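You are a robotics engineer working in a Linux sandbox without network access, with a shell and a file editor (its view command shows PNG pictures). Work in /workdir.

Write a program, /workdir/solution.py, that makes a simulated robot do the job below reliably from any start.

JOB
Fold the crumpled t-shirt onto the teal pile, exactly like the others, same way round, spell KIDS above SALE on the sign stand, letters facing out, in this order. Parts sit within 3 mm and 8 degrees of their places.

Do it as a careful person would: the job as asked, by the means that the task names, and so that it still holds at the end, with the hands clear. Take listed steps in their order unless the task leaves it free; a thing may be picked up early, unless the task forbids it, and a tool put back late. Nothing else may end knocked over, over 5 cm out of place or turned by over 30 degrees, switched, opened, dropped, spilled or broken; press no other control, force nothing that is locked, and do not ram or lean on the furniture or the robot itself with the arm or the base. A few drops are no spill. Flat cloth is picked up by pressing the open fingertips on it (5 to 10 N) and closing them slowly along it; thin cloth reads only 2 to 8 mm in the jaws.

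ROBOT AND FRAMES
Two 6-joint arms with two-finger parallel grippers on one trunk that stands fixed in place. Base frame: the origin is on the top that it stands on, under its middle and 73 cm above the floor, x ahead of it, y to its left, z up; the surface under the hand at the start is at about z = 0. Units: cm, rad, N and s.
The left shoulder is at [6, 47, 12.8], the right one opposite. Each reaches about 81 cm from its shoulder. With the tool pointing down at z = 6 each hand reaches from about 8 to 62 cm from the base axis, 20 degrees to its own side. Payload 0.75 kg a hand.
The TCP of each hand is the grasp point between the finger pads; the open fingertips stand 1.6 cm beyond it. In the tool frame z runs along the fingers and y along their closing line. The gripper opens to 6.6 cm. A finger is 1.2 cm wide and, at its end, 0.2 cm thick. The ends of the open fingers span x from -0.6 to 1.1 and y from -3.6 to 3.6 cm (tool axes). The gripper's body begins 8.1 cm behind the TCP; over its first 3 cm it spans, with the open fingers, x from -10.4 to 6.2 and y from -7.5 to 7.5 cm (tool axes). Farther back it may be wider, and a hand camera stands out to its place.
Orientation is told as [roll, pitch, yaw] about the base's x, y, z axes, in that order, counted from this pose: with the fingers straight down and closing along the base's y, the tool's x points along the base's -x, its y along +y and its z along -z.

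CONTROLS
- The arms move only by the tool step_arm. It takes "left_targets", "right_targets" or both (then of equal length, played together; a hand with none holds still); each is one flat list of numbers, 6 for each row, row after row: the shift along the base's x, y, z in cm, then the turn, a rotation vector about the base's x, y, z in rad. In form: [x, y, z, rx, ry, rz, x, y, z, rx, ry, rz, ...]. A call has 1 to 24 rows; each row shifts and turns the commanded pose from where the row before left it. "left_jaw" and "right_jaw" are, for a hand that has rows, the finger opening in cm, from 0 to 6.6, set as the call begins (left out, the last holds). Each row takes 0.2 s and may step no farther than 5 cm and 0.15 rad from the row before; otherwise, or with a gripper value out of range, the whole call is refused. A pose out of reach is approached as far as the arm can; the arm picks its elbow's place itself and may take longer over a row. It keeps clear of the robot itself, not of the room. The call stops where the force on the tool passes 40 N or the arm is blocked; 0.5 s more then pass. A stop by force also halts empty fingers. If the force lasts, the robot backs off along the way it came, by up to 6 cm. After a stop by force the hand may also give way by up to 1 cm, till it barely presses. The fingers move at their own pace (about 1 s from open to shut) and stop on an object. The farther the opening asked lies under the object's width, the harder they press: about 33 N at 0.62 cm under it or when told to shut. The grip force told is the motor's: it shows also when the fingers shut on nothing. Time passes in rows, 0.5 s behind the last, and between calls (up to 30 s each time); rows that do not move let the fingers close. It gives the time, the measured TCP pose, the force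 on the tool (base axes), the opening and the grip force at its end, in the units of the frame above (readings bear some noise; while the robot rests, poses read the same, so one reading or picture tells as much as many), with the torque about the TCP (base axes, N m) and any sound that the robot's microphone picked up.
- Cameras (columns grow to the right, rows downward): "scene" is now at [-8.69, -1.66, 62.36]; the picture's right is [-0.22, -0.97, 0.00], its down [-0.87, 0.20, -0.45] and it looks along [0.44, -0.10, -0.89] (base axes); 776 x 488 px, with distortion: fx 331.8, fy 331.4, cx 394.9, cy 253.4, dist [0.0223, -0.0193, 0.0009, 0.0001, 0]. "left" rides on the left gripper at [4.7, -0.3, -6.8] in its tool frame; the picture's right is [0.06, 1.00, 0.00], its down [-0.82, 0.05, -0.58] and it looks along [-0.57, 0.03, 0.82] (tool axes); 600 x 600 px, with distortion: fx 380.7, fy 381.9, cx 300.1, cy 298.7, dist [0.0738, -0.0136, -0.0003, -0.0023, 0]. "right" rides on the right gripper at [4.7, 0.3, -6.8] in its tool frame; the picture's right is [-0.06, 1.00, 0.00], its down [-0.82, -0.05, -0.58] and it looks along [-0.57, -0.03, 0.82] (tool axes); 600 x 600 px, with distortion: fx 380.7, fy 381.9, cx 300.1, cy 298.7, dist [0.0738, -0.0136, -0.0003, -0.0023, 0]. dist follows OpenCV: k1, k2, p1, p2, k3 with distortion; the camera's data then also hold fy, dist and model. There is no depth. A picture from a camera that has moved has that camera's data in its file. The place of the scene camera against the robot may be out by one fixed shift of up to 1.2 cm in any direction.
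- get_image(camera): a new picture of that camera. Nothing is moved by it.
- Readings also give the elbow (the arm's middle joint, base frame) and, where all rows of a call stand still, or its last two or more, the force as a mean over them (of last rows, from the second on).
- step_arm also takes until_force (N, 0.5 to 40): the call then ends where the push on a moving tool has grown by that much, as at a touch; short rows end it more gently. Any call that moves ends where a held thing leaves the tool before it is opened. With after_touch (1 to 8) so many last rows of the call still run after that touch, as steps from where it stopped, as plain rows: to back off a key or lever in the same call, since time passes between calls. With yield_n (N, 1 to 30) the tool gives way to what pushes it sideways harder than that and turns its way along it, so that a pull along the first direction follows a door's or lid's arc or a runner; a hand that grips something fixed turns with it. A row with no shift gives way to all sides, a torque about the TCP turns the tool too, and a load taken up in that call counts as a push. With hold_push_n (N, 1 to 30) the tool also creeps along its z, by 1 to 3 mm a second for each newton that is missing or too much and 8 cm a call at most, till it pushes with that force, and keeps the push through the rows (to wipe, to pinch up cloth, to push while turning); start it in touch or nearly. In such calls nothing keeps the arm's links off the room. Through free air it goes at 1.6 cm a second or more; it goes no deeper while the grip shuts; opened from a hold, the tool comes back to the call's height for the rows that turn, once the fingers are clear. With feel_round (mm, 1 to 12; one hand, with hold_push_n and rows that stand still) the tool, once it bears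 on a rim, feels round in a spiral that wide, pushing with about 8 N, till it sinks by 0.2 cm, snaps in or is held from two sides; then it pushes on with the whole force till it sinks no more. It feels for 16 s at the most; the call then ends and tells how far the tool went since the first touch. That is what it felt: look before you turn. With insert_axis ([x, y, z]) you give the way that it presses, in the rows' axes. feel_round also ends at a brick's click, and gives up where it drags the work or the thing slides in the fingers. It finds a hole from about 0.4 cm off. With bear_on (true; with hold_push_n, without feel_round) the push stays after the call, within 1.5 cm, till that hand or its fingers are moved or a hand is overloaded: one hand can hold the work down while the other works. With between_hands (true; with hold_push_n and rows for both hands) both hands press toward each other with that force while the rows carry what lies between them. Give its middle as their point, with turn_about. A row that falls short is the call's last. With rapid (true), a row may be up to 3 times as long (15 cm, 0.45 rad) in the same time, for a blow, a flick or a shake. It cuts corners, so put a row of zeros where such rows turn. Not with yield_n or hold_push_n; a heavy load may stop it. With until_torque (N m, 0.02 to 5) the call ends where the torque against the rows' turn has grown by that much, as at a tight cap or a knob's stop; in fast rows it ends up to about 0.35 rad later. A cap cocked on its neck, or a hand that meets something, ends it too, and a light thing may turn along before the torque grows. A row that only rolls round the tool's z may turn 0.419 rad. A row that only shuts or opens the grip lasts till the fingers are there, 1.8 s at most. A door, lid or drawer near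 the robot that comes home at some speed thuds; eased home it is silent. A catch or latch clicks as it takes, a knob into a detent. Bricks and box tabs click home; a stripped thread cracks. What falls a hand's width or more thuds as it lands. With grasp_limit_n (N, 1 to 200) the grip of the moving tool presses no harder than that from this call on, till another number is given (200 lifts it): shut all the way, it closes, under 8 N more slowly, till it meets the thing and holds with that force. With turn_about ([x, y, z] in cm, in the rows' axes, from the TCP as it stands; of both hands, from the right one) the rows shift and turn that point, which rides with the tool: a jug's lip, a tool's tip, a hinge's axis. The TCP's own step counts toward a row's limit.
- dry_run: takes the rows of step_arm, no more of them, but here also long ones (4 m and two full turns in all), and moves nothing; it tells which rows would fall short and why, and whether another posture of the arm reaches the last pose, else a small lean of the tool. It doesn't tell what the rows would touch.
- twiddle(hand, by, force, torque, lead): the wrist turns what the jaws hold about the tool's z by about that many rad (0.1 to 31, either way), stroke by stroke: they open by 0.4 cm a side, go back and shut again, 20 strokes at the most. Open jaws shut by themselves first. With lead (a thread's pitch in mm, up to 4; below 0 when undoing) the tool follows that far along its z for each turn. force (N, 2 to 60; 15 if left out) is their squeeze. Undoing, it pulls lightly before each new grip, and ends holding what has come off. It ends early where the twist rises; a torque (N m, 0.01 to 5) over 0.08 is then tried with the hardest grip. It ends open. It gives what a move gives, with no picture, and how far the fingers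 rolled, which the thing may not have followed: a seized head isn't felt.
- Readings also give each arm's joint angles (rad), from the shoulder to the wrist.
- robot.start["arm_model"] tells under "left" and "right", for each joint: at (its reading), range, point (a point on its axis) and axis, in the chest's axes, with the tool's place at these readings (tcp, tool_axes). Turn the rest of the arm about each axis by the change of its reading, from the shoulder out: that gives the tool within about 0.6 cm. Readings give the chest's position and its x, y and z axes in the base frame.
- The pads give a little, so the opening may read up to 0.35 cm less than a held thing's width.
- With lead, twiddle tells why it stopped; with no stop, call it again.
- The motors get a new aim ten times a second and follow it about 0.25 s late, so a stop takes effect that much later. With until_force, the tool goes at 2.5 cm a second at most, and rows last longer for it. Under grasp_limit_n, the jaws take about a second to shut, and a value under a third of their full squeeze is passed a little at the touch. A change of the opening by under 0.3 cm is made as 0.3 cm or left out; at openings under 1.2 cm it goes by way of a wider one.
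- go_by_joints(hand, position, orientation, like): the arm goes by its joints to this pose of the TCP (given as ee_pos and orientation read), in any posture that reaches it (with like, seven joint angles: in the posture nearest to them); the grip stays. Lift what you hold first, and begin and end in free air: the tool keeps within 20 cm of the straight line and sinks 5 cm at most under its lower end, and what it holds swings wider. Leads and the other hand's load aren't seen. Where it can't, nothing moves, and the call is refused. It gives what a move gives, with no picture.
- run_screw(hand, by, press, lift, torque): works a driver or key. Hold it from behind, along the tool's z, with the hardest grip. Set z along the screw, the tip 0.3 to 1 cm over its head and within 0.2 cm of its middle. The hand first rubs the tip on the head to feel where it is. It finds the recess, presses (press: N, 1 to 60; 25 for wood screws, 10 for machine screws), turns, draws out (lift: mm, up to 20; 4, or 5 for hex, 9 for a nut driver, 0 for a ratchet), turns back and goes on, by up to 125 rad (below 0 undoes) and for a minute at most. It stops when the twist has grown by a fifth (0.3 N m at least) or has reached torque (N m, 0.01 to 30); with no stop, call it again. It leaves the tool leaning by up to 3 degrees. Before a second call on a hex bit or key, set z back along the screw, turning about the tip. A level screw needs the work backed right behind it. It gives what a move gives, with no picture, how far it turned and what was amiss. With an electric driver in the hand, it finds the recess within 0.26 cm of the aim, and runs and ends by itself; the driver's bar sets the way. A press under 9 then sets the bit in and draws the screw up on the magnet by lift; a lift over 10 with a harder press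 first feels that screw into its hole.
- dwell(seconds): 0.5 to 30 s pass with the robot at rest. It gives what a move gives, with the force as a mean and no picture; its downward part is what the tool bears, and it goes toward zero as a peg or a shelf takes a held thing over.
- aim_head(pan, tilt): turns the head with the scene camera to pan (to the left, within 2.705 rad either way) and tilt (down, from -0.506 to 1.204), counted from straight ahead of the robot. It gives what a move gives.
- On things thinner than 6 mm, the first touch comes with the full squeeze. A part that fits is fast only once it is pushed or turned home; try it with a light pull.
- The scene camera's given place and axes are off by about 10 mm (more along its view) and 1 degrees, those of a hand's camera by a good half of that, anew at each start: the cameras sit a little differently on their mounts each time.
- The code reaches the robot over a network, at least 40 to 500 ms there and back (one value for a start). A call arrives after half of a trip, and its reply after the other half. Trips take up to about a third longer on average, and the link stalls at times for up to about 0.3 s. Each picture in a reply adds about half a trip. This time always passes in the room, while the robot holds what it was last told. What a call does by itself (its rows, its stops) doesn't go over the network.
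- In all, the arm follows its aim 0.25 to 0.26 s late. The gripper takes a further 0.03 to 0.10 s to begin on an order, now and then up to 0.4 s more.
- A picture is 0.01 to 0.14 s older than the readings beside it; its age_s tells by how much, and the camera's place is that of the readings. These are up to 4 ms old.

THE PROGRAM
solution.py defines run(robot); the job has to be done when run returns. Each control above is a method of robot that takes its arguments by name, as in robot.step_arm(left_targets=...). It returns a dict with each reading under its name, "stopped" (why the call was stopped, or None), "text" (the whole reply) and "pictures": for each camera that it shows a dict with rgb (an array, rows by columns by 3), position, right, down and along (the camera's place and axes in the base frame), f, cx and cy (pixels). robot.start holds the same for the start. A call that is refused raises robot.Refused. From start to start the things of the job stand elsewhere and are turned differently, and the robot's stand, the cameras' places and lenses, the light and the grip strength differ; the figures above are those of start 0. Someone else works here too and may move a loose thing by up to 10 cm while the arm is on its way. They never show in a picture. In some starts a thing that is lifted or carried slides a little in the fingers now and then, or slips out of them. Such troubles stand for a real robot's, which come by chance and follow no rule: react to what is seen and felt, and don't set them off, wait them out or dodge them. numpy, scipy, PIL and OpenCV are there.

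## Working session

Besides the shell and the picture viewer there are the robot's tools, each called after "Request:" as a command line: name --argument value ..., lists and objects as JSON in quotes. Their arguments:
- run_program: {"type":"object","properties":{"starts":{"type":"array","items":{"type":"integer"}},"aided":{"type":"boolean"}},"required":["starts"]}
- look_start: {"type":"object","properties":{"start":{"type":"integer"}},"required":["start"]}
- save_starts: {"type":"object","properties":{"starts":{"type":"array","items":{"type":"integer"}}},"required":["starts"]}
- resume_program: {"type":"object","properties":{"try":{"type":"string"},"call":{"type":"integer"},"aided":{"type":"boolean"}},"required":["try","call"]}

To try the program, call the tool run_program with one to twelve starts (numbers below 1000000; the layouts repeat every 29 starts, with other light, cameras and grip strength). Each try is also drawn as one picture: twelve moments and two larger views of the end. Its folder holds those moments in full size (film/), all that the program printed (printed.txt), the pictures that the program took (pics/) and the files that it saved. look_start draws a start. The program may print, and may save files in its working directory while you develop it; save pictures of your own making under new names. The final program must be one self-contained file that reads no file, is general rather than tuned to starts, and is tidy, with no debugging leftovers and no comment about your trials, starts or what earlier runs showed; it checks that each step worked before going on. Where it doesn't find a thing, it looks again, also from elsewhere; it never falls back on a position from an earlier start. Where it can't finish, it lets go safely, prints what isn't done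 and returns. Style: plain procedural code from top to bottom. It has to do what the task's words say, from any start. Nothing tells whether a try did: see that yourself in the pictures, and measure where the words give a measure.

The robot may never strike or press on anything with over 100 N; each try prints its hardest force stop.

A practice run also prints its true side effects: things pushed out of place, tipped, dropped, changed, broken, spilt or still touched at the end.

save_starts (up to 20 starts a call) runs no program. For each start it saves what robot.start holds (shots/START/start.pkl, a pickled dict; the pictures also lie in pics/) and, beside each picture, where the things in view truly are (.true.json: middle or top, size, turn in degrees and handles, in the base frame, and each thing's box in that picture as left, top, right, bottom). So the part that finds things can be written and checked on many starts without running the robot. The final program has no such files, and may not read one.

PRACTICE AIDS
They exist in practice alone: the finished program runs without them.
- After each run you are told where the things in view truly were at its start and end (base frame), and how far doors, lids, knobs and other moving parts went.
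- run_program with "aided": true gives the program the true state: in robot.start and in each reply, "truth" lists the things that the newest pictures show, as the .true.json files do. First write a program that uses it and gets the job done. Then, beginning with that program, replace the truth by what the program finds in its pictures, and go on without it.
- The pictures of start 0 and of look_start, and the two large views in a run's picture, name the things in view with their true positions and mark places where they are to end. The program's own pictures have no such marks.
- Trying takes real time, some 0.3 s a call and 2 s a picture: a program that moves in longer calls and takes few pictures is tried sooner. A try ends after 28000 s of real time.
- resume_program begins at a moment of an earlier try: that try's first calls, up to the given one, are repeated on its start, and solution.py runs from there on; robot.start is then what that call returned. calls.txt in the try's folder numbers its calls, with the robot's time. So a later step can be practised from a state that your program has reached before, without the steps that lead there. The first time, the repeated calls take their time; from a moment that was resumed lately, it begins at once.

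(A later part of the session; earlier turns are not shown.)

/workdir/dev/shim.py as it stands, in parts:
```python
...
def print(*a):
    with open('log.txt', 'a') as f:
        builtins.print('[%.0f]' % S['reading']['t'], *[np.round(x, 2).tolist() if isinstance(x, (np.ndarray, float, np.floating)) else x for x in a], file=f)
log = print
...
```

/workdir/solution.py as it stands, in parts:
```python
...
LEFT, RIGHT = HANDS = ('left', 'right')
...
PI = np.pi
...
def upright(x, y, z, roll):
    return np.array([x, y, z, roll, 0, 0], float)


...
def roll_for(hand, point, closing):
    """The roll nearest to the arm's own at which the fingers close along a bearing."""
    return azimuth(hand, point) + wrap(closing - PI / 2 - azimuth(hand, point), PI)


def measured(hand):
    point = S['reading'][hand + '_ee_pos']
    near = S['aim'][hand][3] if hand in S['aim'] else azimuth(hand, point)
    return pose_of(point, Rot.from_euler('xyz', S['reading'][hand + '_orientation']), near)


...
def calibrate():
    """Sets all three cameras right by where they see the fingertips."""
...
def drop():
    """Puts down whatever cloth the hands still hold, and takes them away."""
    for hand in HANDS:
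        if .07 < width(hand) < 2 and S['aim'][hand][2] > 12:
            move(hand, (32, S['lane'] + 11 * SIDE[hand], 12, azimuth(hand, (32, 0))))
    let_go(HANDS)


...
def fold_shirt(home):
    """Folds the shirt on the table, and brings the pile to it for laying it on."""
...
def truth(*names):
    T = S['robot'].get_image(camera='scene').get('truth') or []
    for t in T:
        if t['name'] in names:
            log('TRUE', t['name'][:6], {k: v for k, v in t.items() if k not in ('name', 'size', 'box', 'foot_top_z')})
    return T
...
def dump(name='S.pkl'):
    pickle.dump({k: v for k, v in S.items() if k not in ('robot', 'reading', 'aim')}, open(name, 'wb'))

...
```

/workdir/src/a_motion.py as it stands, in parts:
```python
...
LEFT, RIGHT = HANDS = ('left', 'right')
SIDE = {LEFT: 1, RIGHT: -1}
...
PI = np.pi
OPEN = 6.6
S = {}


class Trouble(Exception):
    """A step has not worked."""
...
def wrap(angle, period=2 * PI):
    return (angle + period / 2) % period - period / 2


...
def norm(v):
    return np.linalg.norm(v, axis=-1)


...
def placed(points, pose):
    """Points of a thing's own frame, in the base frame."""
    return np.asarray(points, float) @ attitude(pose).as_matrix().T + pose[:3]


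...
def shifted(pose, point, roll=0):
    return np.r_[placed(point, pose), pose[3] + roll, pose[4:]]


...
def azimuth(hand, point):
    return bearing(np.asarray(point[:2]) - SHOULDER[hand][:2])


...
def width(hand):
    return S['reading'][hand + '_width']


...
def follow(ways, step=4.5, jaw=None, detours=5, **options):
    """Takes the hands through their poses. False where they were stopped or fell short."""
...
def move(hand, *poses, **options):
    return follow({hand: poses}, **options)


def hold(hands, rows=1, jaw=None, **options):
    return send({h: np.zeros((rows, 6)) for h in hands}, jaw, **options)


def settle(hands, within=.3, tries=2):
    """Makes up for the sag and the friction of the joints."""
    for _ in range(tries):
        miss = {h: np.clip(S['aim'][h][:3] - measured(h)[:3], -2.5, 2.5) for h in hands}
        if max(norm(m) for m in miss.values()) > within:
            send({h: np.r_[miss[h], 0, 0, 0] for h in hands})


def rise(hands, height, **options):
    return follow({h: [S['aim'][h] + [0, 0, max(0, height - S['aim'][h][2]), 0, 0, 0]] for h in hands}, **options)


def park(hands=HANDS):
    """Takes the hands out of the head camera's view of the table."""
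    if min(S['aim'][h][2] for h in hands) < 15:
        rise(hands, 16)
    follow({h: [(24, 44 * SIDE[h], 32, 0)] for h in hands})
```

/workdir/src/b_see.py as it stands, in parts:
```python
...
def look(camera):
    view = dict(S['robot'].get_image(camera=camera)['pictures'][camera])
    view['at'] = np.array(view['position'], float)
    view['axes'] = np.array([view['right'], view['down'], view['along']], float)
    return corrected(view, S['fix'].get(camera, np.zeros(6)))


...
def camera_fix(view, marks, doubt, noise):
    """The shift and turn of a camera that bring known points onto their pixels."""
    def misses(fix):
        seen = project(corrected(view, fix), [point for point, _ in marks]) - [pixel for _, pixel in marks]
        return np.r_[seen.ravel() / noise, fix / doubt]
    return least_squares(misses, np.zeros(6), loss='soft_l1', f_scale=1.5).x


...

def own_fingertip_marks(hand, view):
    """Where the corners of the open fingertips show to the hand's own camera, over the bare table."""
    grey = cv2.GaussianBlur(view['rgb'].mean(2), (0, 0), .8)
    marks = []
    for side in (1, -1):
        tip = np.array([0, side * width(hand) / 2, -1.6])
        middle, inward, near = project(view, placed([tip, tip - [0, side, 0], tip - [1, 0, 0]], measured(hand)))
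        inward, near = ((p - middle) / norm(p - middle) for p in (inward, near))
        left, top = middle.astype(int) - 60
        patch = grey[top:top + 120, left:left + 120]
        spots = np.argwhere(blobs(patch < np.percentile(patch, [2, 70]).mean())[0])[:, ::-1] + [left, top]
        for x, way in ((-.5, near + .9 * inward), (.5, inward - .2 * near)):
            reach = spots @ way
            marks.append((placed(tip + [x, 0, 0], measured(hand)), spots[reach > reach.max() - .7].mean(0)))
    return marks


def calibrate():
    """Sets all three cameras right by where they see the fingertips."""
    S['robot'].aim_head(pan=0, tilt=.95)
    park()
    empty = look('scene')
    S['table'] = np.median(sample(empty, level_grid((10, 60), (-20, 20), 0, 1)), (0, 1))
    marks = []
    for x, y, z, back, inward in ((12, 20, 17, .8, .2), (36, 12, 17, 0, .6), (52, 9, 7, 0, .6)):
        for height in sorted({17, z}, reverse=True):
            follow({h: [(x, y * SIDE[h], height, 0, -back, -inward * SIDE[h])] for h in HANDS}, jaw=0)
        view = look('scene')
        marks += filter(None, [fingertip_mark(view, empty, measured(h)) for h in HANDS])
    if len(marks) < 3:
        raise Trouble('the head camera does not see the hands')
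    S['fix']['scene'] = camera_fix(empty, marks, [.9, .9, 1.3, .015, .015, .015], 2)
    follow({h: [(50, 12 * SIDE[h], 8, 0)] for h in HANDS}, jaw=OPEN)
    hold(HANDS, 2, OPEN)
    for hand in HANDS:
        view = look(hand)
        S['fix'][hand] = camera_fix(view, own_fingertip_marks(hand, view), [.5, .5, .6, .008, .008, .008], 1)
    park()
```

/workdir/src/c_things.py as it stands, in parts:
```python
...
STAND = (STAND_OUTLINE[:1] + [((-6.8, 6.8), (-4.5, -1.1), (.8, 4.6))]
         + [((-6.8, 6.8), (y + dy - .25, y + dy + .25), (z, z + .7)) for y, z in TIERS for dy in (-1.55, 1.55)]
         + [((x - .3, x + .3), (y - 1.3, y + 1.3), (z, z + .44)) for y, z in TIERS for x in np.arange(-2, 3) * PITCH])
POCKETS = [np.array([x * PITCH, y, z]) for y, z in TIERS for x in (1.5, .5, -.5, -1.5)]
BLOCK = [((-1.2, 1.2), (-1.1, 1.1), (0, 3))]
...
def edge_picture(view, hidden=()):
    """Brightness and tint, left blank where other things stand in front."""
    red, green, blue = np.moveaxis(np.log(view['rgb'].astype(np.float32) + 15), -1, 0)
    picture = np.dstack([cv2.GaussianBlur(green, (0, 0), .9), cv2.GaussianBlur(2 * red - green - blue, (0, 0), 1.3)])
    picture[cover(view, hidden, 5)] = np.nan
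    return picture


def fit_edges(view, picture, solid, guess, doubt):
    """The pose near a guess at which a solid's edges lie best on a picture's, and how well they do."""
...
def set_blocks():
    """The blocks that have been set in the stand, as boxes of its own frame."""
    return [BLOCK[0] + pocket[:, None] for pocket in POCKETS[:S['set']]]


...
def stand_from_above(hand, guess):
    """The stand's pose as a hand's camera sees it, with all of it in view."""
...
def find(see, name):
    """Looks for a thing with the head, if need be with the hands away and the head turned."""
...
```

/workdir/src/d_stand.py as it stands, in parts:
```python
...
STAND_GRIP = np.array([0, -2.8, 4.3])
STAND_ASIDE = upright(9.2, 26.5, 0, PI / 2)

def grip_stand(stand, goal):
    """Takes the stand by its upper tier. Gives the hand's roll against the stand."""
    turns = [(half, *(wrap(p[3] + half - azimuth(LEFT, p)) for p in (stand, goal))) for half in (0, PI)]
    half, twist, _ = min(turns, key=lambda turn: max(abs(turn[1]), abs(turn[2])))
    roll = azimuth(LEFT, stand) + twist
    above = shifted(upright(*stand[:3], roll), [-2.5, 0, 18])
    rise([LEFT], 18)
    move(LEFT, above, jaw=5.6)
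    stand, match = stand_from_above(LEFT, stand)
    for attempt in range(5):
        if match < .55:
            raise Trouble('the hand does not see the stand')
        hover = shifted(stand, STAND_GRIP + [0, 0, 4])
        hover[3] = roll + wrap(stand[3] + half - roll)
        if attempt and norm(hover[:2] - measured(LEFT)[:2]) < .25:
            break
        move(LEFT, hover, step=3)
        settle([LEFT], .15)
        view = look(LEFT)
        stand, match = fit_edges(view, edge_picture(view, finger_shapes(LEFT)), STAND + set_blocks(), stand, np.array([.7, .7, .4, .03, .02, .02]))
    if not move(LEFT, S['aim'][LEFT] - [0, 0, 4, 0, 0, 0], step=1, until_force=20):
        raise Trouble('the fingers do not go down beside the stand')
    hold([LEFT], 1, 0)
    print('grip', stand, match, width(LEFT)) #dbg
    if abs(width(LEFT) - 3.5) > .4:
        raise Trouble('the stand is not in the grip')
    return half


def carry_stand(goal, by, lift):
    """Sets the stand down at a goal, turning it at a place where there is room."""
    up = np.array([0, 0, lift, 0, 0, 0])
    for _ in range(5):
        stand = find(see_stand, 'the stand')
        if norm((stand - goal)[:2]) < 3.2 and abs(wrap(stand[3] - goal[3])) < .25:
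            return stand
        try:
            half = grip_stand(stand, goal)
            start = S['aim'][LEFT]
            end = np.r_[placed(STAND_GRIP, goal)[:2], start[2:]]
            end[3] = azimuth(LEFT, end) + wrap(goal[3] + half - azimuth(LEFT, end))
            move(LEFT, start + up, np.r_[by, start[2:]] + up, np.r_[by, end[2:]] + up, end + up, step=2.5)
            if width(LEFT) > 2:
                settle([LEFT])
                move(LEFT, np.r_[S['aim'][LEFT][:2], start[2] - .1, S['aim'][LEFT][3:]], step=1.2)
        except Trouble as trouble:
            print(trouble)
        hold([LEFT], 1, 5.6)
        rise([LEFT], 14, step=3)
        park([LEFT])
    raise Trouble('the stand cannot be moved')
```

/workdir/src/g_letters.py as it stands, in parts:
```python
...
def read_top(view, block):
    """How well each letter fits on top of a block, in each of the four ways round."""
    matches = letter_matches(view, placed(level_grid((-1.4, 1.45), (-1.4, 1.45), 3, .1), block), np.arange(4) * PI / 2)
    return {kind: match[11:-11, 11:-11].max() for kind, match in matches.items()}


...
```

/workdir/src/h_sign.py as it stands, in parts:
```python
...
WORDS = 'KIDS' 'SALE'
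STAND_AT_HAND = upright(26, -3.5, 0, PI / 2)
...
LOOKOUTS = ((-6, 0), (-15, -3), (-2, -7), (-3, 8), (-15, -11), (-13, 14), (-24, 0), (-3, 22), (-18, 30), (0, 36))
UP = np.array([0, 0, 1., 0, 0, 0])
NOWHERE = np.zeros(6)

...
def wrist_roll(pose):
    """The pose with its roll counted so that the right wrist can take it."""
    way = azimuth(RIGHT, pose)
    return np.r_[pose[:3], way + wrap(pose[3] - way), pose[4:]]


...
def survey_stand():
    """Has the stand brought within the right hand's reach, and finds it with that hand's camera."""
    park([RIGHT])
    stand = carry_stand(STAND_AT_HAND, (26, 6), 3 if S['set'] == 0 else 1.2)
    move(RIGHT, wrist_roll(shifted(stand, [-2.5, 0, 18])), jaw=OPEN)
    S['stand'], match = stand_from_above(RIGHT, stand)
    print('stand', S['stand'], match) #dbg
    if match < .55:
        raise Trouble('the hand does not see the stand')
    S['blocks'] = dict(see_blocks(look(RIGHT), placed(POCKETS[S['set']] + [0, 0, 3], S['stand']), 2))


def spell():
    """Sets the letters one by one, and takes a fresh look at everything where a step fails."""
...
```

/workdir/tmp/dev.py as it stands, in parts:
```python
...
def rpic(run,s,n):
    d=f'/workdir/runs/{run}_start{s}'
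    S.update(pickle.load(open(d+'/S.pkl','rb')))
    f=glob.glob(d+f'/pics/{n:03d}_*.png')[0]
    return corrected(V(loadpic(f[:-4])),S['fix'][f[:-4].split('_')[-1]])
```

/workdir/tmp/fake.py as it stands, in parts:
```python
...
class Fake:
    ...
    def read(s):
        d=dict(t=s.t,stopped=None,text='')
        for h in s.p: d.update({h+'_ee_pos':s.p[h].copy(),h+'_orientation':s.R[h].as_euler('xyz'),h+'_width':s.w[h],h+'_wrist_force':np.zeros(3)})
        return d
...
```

```bash
cd /workdir; cat src/f_fold.py dev/r1.py; cat build.sh
```

```text
# ---------------------------------------------------------------- folding the shirt

HALF = 8.45
SUN = np.array([-3.6, 0, 0])


def in_frame(frame, hand, x, y, z, roll=0, lean=0):
    """A hand's pose on its own side of a frame's x axis, rolled and leaning toward that axis."""
    side = SIDE[hand]
    return np.r_[placed([x, side * y, z], frame), frame[3] - side * roll, turned([0, -side * lean], frame[3])]


def mirrored(frame, points):
    return {h: [tip_at(h, in_frame(frame, h, *point)) for point in points] for h in HANDS}


def fold_hem_corners(frame):
    """Brings the held corners of the hem in toward the middle, and lets go."""
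    ways = {}
    for h in HANDS:
        x, y, _ = abs(local(fingertip(h), frame))
        radius, roll = y - HALF + .4, -SIDE[h] * (S['aim'][h][3] - frame[3])
        ways[h] = [tip_at(h, in_frame(frame, h, x - t / 6, y - radius * (1 - np.cos(t)), 2 + .85 * radius * np.sin(t), roll, min(.65, t / 3)))
                   for t in np.arange(1, 7) * PI / 6]
    carry(ways, step=2.5)
    settle(HANDS, tries=1)
    show('over', *HANDS) #dbg
    hold(HANDS, 1, 1.8)
    rise(HANDS, 8, step=2)
    let_go(HANDS, 3)


def fold_sleeve(hand, frame):
    """Takes a sleeve by its outer edge and lays it across the back."""
    side = SIDE[hand]
    inward = turned([0, -side], frame[3])
    for attempt in range(4):
        start = outline(own_cells(shirt_cells(), frame), side, 14) - 2.4 - .2 * attempt
        if not nip({hand: in_frame(frame, hand, 14, start + 2, 0, 0, .05 + .04 * attempt)}, attempt, 4, 8, {hand: 2 * inward}):
            break
        let_go([hand])
    else:
        raise Trouble('the sleeve cannot be picked up')
    radius = start - HALF
    arc = [in_frame(frame, hand, 14, start - radius * (1 - np.cos(t)), .4 + t / 2.5 + radius * np.sin(t)) - [0, 0, 0, 0, t / 6.5, 0]
           for t in np.arange(1, 9) * PI / 8]
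    carry({hand: [tip_at(hand, pose) for pose in arc]}, step=3)
    settle([hand], .4, 1)
    for _ in range(2):
        own = own_cells(shirt_cells(), frame)
        excess = np.mean([outline(own, side, x) for x in range(8, 17)]) - HALF
        print('excess', hand, excess) #dbg
        if excess < .3:
            break
        carry({hand: [S['aim'][hand] + np.r_[min(1.7 * excess, 4) * inward, 0, 0, 0, 0]]}, step=1.5)
    show('over', hand) #dbg
    hold([hand], 1, 1.6)
    move(hand, S['aim'][hand] + np.r_[1.5 * inward, 4, 0, 0, 0], step=1.5)
    let_go([hand], 3)


def fold_strip(frame, length):
    """Folds both sides onto the back. Gives the frame of the strip."""
    fold_hem_corners(frame)
    for hand in HANDS:
        fold_sleeve(hand, frame)
    cells = shirt_cells()
    own = own_cells(cells, frame)
    hem = placed([length, (outline(own, 1, length - 4) - outline(own, -1, length - 4)) / 2, 0], frame)
    neck = placed([*neck_of(own).mean(0), 0], frame)
    frame, length = upright(*neck, bearing(hem - neck)), norm(hem - neck) - .5
    edges = [outline(own_cells(cells, frame), side, x, 2) for side in (1, -1) for x in np.arange(4, length - 4, 4)]
    print('strip', frame[:4], length, np.round(edges, 1)) #dbg
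    if min(edges) < 6.3 or max(edges) > 11.2:
        raise Trouble('the sides are not folded straight')
    return frame


def nip_sides(cells, frame, x, roll, least):
    """Takes both side edges with all that lies under them. Gives the frame between the hands and half their distance."""
    edges = {h: outline(own_cells(cells, frame), SIDE[h], x, 1.5) for h in HANDS}
    follow(mirrored(frame, [(x + 4 * np.sign(roll), 14, 13, roll, .3)]))
    hands = HANDS
    for attempt in range(3):
        nip({h: in_frame(frame, h, x, edges[h] - 1.5, 0, roll, .2) for h in hands}, attempt, 5, 8,
            {h: turned([0, -SIDE[h] * min(1.8 + .4 * attempt, 2.5)], frame[3]) for h in hands})
        hands = [h for h in hands if width(h) < least]
        if not hands:
            ys = [local(fingertip(h), frame)[1] for h in HANDS]
            return shifted(frame, [0, np.mean(ys), 0]), (ys[0] - ys[1]) / 2
        hold(hands, 1, 3)
        follow({h: [in_frame(frame, h, x, edges[h] - .5, 8, roll, .2)] for h in hands}, step=2)
    raise Trouble('the folded edges cannot be picked up')


def release_sides(frame, x, half, z):
    send({h: in_frame(upright(0, 0, 0, frame[3]), h, 0, -.4, .5) * [1, 1, 1, 0, 0, 0] for h in HANDS}, 3.2)
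    hold(HANDS, 2)
    S['aim'].update({h: measured(h) for h in HANDS})
    follow(mirrored(frame, [(x, half + 3, z + 3.2, 0, .7), (x, 14, z + 10, 0, .6)]), step=2)
    park()


def far_end(cells, frame):
    own = own_cells(cells, frame)
    return np.percentile(own[abs(own[:, 1]) < 6, 0], 99)


def fold_across(frame):
    """Turns the collar's half over onto the hem's half, like a page."""
    cells, x = shirt_cells(), 4.2
    middle, half = nip_sides(cells, frame, x, PI, .2)
    carry(mirrored(middle, [(x + .8, half + .8, 2.8, PI - .4, .5), (x + 3.8, half + 1, 6, PI - 1.1, .75), (x + 9.8, half + 1, 11.5, PI / 2, .75)]), step=2.5)
    drift = np.clip(far_end(shirt_cells(), frame) - far_end(cells, frame), -4, 0)
    print('drift', drift) #dbg
    end = 48 + drift - x
    # The hands come down narrow, which keeps the sleeves in, and roll last, which lays the collar out.
    page = [(x + 18.5, 1, 17.5, PI / 2), (end - 9, -.5, 16, PI / 2), (end - 4, -1, 12.5, PI / 2), (end - 1.5, .3, 8, 1.4),
            (end - .3, 1.5, 4.5, 1.2), (end, 1.5, 3.8, .5), (end, 1.5, 3.2, -.1)]
    carry(mirrored(frame, [(along, half + wider, z, roll, .75) for along, wider, z, roll in page]), step=2.5)
    settle(HANDS, tries=1)
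    show('over', *HANDS) #dbg
    release_sides(frame, end, half + 1.5, 3.2)


def see_print(view, near, z):
    """The pose of a folded shirt, going by the sun and the white wave of its print."""
    grid = level_grid(near[0] + np.array([-13, 9]), near[1] + np.array([-11, 11]), z, .1)
    red, green, blue = tinted(view, grid)
    cloth = teal(red, green, blue)
    if cloth.mean() < .2:
        return None
    bright = solid_part(cloth, 15) & (green > 1.25 * np.median(green[cloth]))
    for sun in blobs(bright & (blue < .75 * green), 1200):
        middle = grid[sun].mean(0)
        for wave in blobs(bright & (blue > .85 * green) & (red > .7 * green) & (norm(grid - middle) < 8.5), 400):
            return shifted(upright(*middle[:2], 0, -np.polyfit(grid[wave, 1], grid[wave, 0], 1)[0]), -SUN)


def neat_bundle(cells, frame):
    """The frame at the middle of a neat bundle's fold, and how far its print lies to the left."""
    boxes = {turn: np.percentile(turned(cells, -turn), (2, 98), 0) for turn in frame[3] + np.arange(-.3, .3, .01)}
    turn = min(boxes, key=lambda turn: np.prod(np.diff(boxes[turn], axis=0)))
    bundle, size = upright(*turned(boxes[turn].mean(0), turn), 0, turn), np.diff(boxes[turn], axis=0)[0] / .96
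    own = own_cells(cells, bundle)
    edges = np.array([[outline(own, side, x, .5) for x in np.arange(-8, 8)] for side in (1, -1)])
    filled, stray = len(cells) / 16 / size.prod(), (edges.max(1) - np.median(edges, 1)).max()
    shown = see_print(look('scene'), bundle, 2)
    print('bundle', bundle[:4], size, filled, stray, shown is not None and local(shown[:3], bundle)[:2], shown is not None and shown[3] - turn) #dbg
    if shown is not None:
        along, beside, _ = local(placed(SUN, shown), bundle)
        print('sun', size[0] / 2 - along, beside) #dbg
        if 20.3 < size[0] < 25 and 16.8 < size[1] < 20.8 and filled > .9 and stray < 1.7 and abs(beside) < 1.6 and 10.8 < size[0] / 2 - along < 17:
            return shifted(bundle, [-size[0] / 2, 0, 0]), beside
    raise Trouble('the fold is not neat')


# ---------------------------------------------------------------- laying the shirt on the pile

def push_pile(hand, goal):
    """Slides the pile to the left or the right, with two fingertips at its lowest edge."""
    a, d = S['pile'][:2], goal[:2]
    side, run = np.sign(a[1] - d[1]), norm(d - a) / 3
    b, c = a - side * run * unit(S['pile'][3] / 2 + PI / 2), d + side * run * unit(goal[3] + PI / 2)
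    if run > 10:
        b[0] = max(b[0], STAND_ASIDE[0] + 19.3)
    track = [upright(*((1 - t) ** 3 * a + 3 * t * (1 - t) * ((1 - t) * b + t * c) + t ** 3 * d), 0,
                     bearing(side * ((1 - t) ** 2 * (b - a) + 2 * t * (1 - t) * (c - b) + t * t * (d - c))) + PI / 2) for t in np.linspace(0, 1, 13)]
    track = [pile for pile in track if hand == LEFT or pile[1] < 24]

    def beside(pile, y, z):
        return np.r_[placed([0, side * y, z], pile), pile[3] + side * PI / 2, turned([0, -side * .27], pile[3])]

    # The table ends close to the pile's left, so on that side its height is felt farther along.
    spot = track[9] if side > 0 else track[0]
    rise([hand], 18)
    move(hand, beside(spot, 13.5, 18), jaw=OPEN)
    move(hand, beside(spot, 13.5, 3.2), step=2.5)
    hold([hand], 8, hold_push_n=6)
    S['aim'][hand] = measured(hand) - [0, 0, .5, 0, 0, 0]
    z = min(measured(hand)[2], 2.4) + .65
    show('touch', hand) #dbg
    if side > 0:
        move(hand, beside(spot, 13.5, 14), beside(track[0], 13.5, 14))
    move(hand, beside(track[0], 13.5, z), step=2.5)
    settle([hand], .2)
    for pile in track:
        if not move(hand, beside(pile, 10.6, z), step=1.5):
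            z += .15
        show('leg', hand) #dbg
        S['aim'][hand][2] = measured(hand)[2]
    move(hand, S['aim'][hand] + [0, 3 * side, 1.5, 0, 0, 0], S['aim'][hand] + [0, 4 * side, 13, 0, 0, 0], step=2.5)
    park([hand])


def fetch_pile(fold):
    """Pushes the pile in front of the bundle's fold."""
    goal = shifted(fold, [-14, 0, 0])
    for _ in range(3):
        push_pile(LEFT, goal)
        shown = see_print(look('scene'), goal, PILE_TOP)
        S['pile'] = find(lambda view: see_pile(view, goal[1] + 3), 'the pile') if shown is None else shown
        print('pile', S['pile'][:4], 'goal', goal[:4]); truth('folded teal t-shirt') #dbg
        if abs(S['pile'][1] - goal[1]) < 3:
            return
    raise Trouble('the pile cannot be fetched')


def return_pile(home):
    """Pushes the pile back to where it stood, the right hand beginning and the left ending."""
    for _ in range(5):
        if abs(S['pile'][1] - home[1]) < 2.5:
            return
        push_pile(RIGHT if S['pile'][1] < 16 else LEFT, home - [0, .7, 0, 0, 0, 0])
        S['pile'] = find(lambda view: see_pile(view, 5, 6), 'the pile')
        print('pile', S['pile'][:4], 'home', home[:4]); truth('folded teal t-shirt') #dbg
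    raise Trouble('the pile cannot be pushed back')


def lay_on_pile(cells, fold, beside):
    """Takes the bundle by the ends of its fold and draws it up onto the pile, steering by its print."""
    middle, half = nip_sides(cells, fold, 2.1, 0, .35)
    half += 1.4
    pile = shifted(S['pile'], [0, local(middle[:3], fold)[1], 0])
    carry(mirrored(middle, [(3.1, half, 3.5, -.3, .5), (4.6, half, 8, -.8, .75), (3.6, half, 12.5, -.9, .75)]), step=2)
    carry(mirrored(pile, [(7, half, 13, -.9, .75), (0, half, 13, -.8, .75), (-3, half, 10.5, -.6, .75), (-4.8, half, 7.6, -.25, .75)]), step=2)
    grip = shifted(pile, [-4.8, 0, 0])
    for short, z, roll in ((1.5, 7, -.1), (0, 6.6, 0)):
        shown = see_print(look('scene'), S['pile'], z - .6)
        if shown is None:
            raise Trouble('the print does not show on the pile')
        goal = shifted(S['pile'], [1 + short, beside, 0])
        print('shown', local(shown[:3], goal)[:2], shown[3] - goal[3]) #dbg
        grip = shifted(goal, local(grip[:3], shown), np.clip(grip[3] - shown[3], -.25, .25))
        carry(mirrored(grip, [(0, half, z, roll, .75)]), step=1)
    show('laid', *HANDS) #dbg
    release_sides(grip, 0, half, 6.4)
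    shown = see_print(look('scene'), S['pile'], 6)
    print('shown', local(shown[:3], goal)[:2], shown[3] - goal[3]) #dbg
    if shown is None or norm((shown - goal)[:2]) > 2 or abs(shown[3] - goal[3]) > .16:
        raise Trouble('the shirt does not lie square on the pile')


def take_off_pile():
    """Gets a shirt that has gone wrong off the pile and onto the table beyond it."""
    beyond = shifted(S['pile'], [29, 0, 0])
    holders = [h for h in HANDS if .07 < width(h) < 2]
    hand = (holders + [LEFT])[0]
    hold([OTHER[hand]], 1, 4)
    rise(HANDS, 16, step=2)
    park([OTHER[hand]])
    if not holders:
        let_go([hand])
        grid = S['pile'][:3] + level_grid((18, 24), (-14, 14), 1, .5)
        if teal(*tinted(look('scene'), grid)).mean() > .3:
            return
        for attempt, y in enumerate((0, 4, -4)):
            if not nip({hand: shifted(S['pile'], [5, y, PILE_TOP + 1.5], -SIDE[hand] * PI / 4)}, attempt, above=14):
                break
            let_go([hand])
    move(hand, (*S['aim'][hand][:2], 40), (beyond[0] - 12, beyond[1], 42), (*beyond[:2], 8), step=3)
    let_go([hand])


def fold_shirt(home):
    """Folds the shirt on the table, and brings the pile to it for laying it on."""
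    for _ in range(4):
        try:
            frame = fold_strip(*spread_shirt())
            truth('teal t-shirt') #dbg
            fold_across(frame)
            truth('teal t-shirt') #dbg
            cells = shirt_cells()
            fold, beside = neat_bundle(cells, frame)
        except Trouble as trouble:
            print(trouble)
            drop()
            continue
        fetch_pile(fold)
        try:
            lay_on_pile(cells, fold, beside)
            truth('teal t-shirt', 'folded teal t-shirt') #dbg
            return return_pile(home)
        except Trouble as trouble:
            print(trouble)
            take_off_pile()
            return_pile(home)
    raise Trouble('the shirt is not folded onto the pile')

def run(robot):
    init(robot)
    calibrate()
    home = S['pile'] = find(see_pile, 'the pile')
    S['lane'] = np.clip(find(see_tray, 'the tray')[:, 1].max() + 22, -4, 0)
    print('pile', S['pile'], 'lane', S['lane'])
    dump()
    try:
        carry_stand(STAND_ASIDE, (20, 23), 5.5)
        S['until'] = 520
        fold_shirt(home)
        truth('teal t-shirt', 'folded teal t-shirt')
    except (Trouble, Late) as t:
        print('TROUBLE', repr(t))
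#!/bin/sh
# usage: build.sh [dev scripts]
cd /workdir
if [ -n "$1" ]; then cat src/[a-y]_*.py dev/shim.py > solution.py; for f in "$@"; do cat dev/$f.py >> solution.py; done; else cat src/*.py | grep -v '#dbg' > solution.py; fi
python -m py_compile solution.py
```

```bash
cd /workdir; python - <<'EOF'
import re
p='src/b_see.py'; s=open(p).read()
s=s.replace('''def own_fingertip_marks(hand, view):
    """Where the corners of the open fingertips show to the hand's own camera, over the bare table."""
    grey = cv2.GaussianBlur(view['rgb'].mean(2), (0, 0), .8)
''','''def own_fingertip_marks(hand, view, earlier):
    """Where the corners of the open fingertips show to the hand's own camera: they alone are dark in two views."""
    grey = np.maximum(*(cv2.GaussianBlur(v['rgb'].mean(2), (0, 0), .8) for v in (view, earlier)))
''')
s=s.replace('''    follow({h: [(50, 12 * SIDE[h], 8, 0)] for h in HANDS}, jaw=OPEN)
    hold(HANDS, 2, OPEN)
    for hand in HANDS:
        view = look(hand)
        S['fix'][hand] = camera_fix(view, own_fingertip_marks(hand, view), [.5, .5, .6, .008, .008, .008], 1)
''','''    follow({h: [(49, 12 * SIDE[h], 16, 0)] for h in HANDS}, jaw=OPEN)
    hold(HANDS, 2, OPEN)
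    earlier = {h: look(h) for h in HANDS}
    follow({h: [(50, 11 * SIDE[h], 9, 0)] for h in HANDS})
    for hand in HANDS:
        view = look(hand)
        fix = camera_fix(view, own_fingertip_marks(hand, view, earlier[hand]), [.5, .5, .6, .008, .008, .008], 1)
        S['fix'][hand] = fix * (norm(fix[3:]) < .05)
''')
open(p,'w').write(s)
p='src/d_stand.py'; s=open(p).read()
a=s.index('def carry_stand')
s=s[:a]+'''def carry_stand(goal, by, lift=0):
    """Brings the stand to a goal, turning it at a place where there is room. Without a lift it slides on the table."""
    for _ in range(5):
        stand = find(see_stand, 'the stand')
        if norm((stand - goal)[:2]) < 3.2 and abs(wrap(stand[3] - goal[3])) < .25:
            return stand
        try:
            half = grip_stand(stand, goal)
            start = S['aim'][LEFT] + lift * UP
            end = np.r_[placed(STAND_GRIP, goal)[:2], start[2:]]
            end[3] = azimuth(LEFT, end) + wrap(goal[3] + half - azimuth(LEFT, end))
            move(LEFT, start, np.r_[by, start[2:]], np.r_[by, end[2:]], end, step=2.5, **({} if lift else {'hold_push_n': 3}))
            if lift and width(LEFT) > 2:
                settle([LEFT])
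                move(LEFT, S['aim'][LEFT] - lift * UP, step=1.2)
                hold([LEFT], 10, hold_push_n=4)
        except Trouble as trouble:
            print(trouble)
        hold([LEFT], 1, 5.6)
        rise([LEFT], 15, step=3)
        park([LEFT])
    raise Trouble('the stand cannot be moved')
'''
s=s.replace('''    rise([LEFT], 18)
    move(LEFT, above, jaw=5.6)
    stand, match = stand_from_above(LEFT, stand)
''','''    rise([LEFT], 18)
    move(LEFT, above, jaw=5.6)
    stand, match = stand_from_above(LEFT, stand)
''')
open(p,'w').write(s)
p='src/h_sign.py'; s=open(p).read()
s=s.replace("UP = np.array([0, 0, 1., 0, 0, 0])\n","")
s=s.replace("carry_stand(STAND_AT_HAND, (26, 6), 3 if S['set'] == 0 else 1.2)","carry_stand(STAND_AT_HAND, (26, 6))")
open(p,'w').write(s)
p='src/a_motion.py'; s=open(p).read()
s=s.replace("OPEN = 6.6\n","OPEN = 6.6\nUP = np.array([0, 0, 1., 0, 0, 0])\n")
open(p,'w').write(s)
EOF
cat > tmp/c1.py <<'EOF'
from dev import *
import re
for run,s,n in [('058',55,287),('058',60,262)]+[('058',s,None) for s in (44,36,69,74,81)]:
    if n is None:
        L=sorted(int(f.split('/')[-1][:3]) for f in glob.glob(f'/workdir/runs/{run}_start{s}/pics/*_left.png')); R=max(int(f.split('/')[-1][:3]) for f in glob.glob(f'/workdir/runs/{run}_start{s}/pics/*_right.png'))
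        n=min(i for i in L if i>R)
    v=rpic(run,s,n)
    g=[l for l in open(f'/workdir/runs/{run}_start{s}/log.txt') if re.match(r'\[\d+\] grip \[',l)][-1]
    stand=np.array(eval(g[g.index('[',3):g.index(']',8)+1]))
    pic=edge_picture(v)
    stand,m=fit_edges(v,pic,STAND+set_blocks(),stand,np.array([.7,.7,.5,.05,.05,.05]))
    out=[]
    for L,p in zip(WORDS,POCKETS):
        b=shifted(stand,p); f=read_top(v,b)
        bb,mm=fit_edges(v,pic,BLOCK,b,np.array([.05,.05,.05,.02,.02,.02]))
        out.append('%s %.2f/%.2f e%.2f'%(L,f[L,0],max(f.values()),mm))
    print(s,n,'%.2f'%m,*out)
EOF
cd tmp; python c1.py
```

```text
55 287 0.90 K 0.91/0.91 e0.99 I 0.94/0.94 e0.94 D 0.93/0.93 e0.85 S 0.93/0.93 e0.88 S 0.95/0.95 e0.86 A 0.90/0.90 e0.94 L 0.94/0.94 e0.94 E 0.91/0.91 e0.83
60 262 0.76 K 0.89/0.89 e0.84 I 0.80/0.80 e0.84 D 0.79/0.79 e0.74 S 0.89/0.89 e0.73 S 0.90/0.90 e0.85 A 0.91/0.91 e0.86 L 0.93/0.93 e0.74 E 0.88/0.88 e0.72
44 293 0.79 K 0.90/0.90 e0.83 I 0.77/0.77 e0.83 D 0.82/0.82 e0.82 S 0.88/0.88 e0.75 S 0.93/0.93 e0.86 A 0.91/0.91 e0.81 L 0.96/0.96 e0.89 E 0.92/0.92 e0.78
36 308 0.79 K 0.93/0.93 e0.84 I 0.90/0.90 e0.86 D 0.89/0.89 e0.73 S 0.91/0.91 e0.80 S 0.88/0.88 e0.91 A 0.90/0.90 e0.82 L 0.94/0.94 e0.78 E 0.91/0.91 e0.64
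69 292 0.85 K 0.91/0.91 e0.92 I 0.91/0.91 e0.94 D 0.85/0.85 e0.81 S 0.92/0.92 e0.75 S 0.89/0.89 e0.89 A 0.90/0.90 e0.90 L 0.96/0.96 e0.93 E 0.92/0.92 e0.80
74 316 0.89 K 0.88/0.88 e0.90 I 0.94/0.94 e0.91 D 0.93/0.93 e0.84 S 0.92/0.92 e0.86 S 0.93/0.93 e0.93 A 0.91/0.91 e0.90 L 0.96/0.96 e0.80 E 0.94/0.94 e0.81
81 377 0.84 K 0.95/0.95 e0.88 I 0.88/0.88 e0.91 D 0.79/0.79 e0.74 S 0.91/0.91 e0.77 S 0.93/0.93 e0.87 A 0.94/0.94 e0.86 L 0.96/0.96 e0.87 E 0.92/0.92 e0.68
```

```bash
cd /workdir; python - <<'EOF'
p='src/d_stand.py'; s=open(p).read()
s=s.replace('''def grip_stand(stand, goal):
''','''def over_stand(hand, stand, roll):
    """Brings a hand's camera high over the stand. Gives the stand's pose as it sees it."""
    rise([hand], 18)
    move(hand, shifted(upright(*stand[:3], roll), [-2.5, 0, 18]), jaw=5.6)
    stand, match = stand_from_above(hand, stand)
    print('stand', stand, match) #dbg
    if match < .55:
        raise Trouble('the hand does not see the stand')
    return stand


def grip_stand(stand, goal):
''')
s=s.replace('''    above = shifted(upright(*stand[:3], roll), [-2.5, 0, 18])
    rise([LEFT], 18)
    move(LEFT, above, jaw=5.6)
    stand, match = stand_from_above(LEFT, stand)
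    for attempt in range(5):
        if match < .55:
            raise Trouble('the hand does not see the stand')
        hover''','''    stand = over_stand(LEFT, stand, roll)
    for attempt in range(5):
        hover''')
s=s.replace('''np.array([.7, .7, .4, .03, .02, .02]))
''','''np.array([.7, .7, .4, .03, .02, .02]))
        if match < .55:
            raise Trouble('the stand is not where it was')
''')
open(p,'w').write(s)
p='src/h_sign.py'; s=open(p).read()
s=s.replace('''    move(RIGHT, wrist_roll(shifted(stand, [-2.5, 0, 18])), jaw=OPEN)
    S['stand'], match = stand_from_above(RIGHT, stand)
    print('stand', S['stand'], match) #dbg
    if match < .55:
        raise Trouble('the hand does not see the stand')
''','''    S['stand'] = over_stand(RIGHT, stand, wrist_roll(stand)[3])
''')
s+='''

def read_sign(stand):
    """Checks that each letter stands in its pocket, the right way round."""
    stand = over_stand(LEFT, stand, roll_for(LEFT, stand, stand[3] + PI / 2))
    view = look(LEFT)
    park([LEFT])
    for letter, pocket in zip(WORDS, POCKETS):
        print('read', letter, read_top(view, shifted(stand, pocket))[letter, 0]) #dbg
        if read_top(view, shifted(stand, pocket))[letter, 0] < .55:
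            raise Trouble('the letter %s does not show in its place' % letter)
'''
open(p,'w').write(s)
EOF
cat > src/z_run.py <<'EOF'


# ---------------------------------------------------------------- the job

def run(robot):
    S.update(robot=robot, reading=robot.start, aim={}, fix={}, set=0)
    S['aim'].update({h: measured(h) for h in HANDS})
    to_do = ['fold the shirt onto the pile', 'spell the sign', 'put the sign back and check it']
    try:
        calibrate()
        S['pile'] = pile_home = find(see_pile, 'the pile')
        S['tray'] = find(see_tray, 'the tray')
        S['lane'] = np.clip(S['tray'][:, 1].max() + 25, -4, 2.5)
        stand_home = find(see_stand, 'the stand')
        print('pile', S['pile'], 'lane', S['lane'], 'stand', stand_home); dump(); S['until'] = UNTIL[0] #dbg
        carry_stand(STAND_ASIDE, (20, 23), 5.5)
        fold_shirt(pile_home)
        truth('teal t-shirt', 'folded teal t-shirt'); dump(); S['until'] = UNTIL[1] #dbg
        to_do.pop(0)
        spell()
        to_do.pop(0)
        read_sign(carry_stand(stand_home, STAND_AT_HAND[:2]))
        print('Done.')
    except Late: #dbg
        print('LATE') #dbg
    except (Trouble, robot.Refused) as trouble:
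        print('Stopped: %s. Not done: %s.' % (trouble, ', '.join(to_do)))
        S['aim'].update({h: measured(h) for h in HANDS})
        drop()
    dump() #dbg
EOF
ln -sf ../src/z_run.py dev/z.py; echo 'UNTIL = 720, 1050' > dev/u.py; ./build.sh z u; python -c "import solution"; python -m pyflakes solution.py 2>&1 | head
```

```text
python3.13: No module named pyflakes
```

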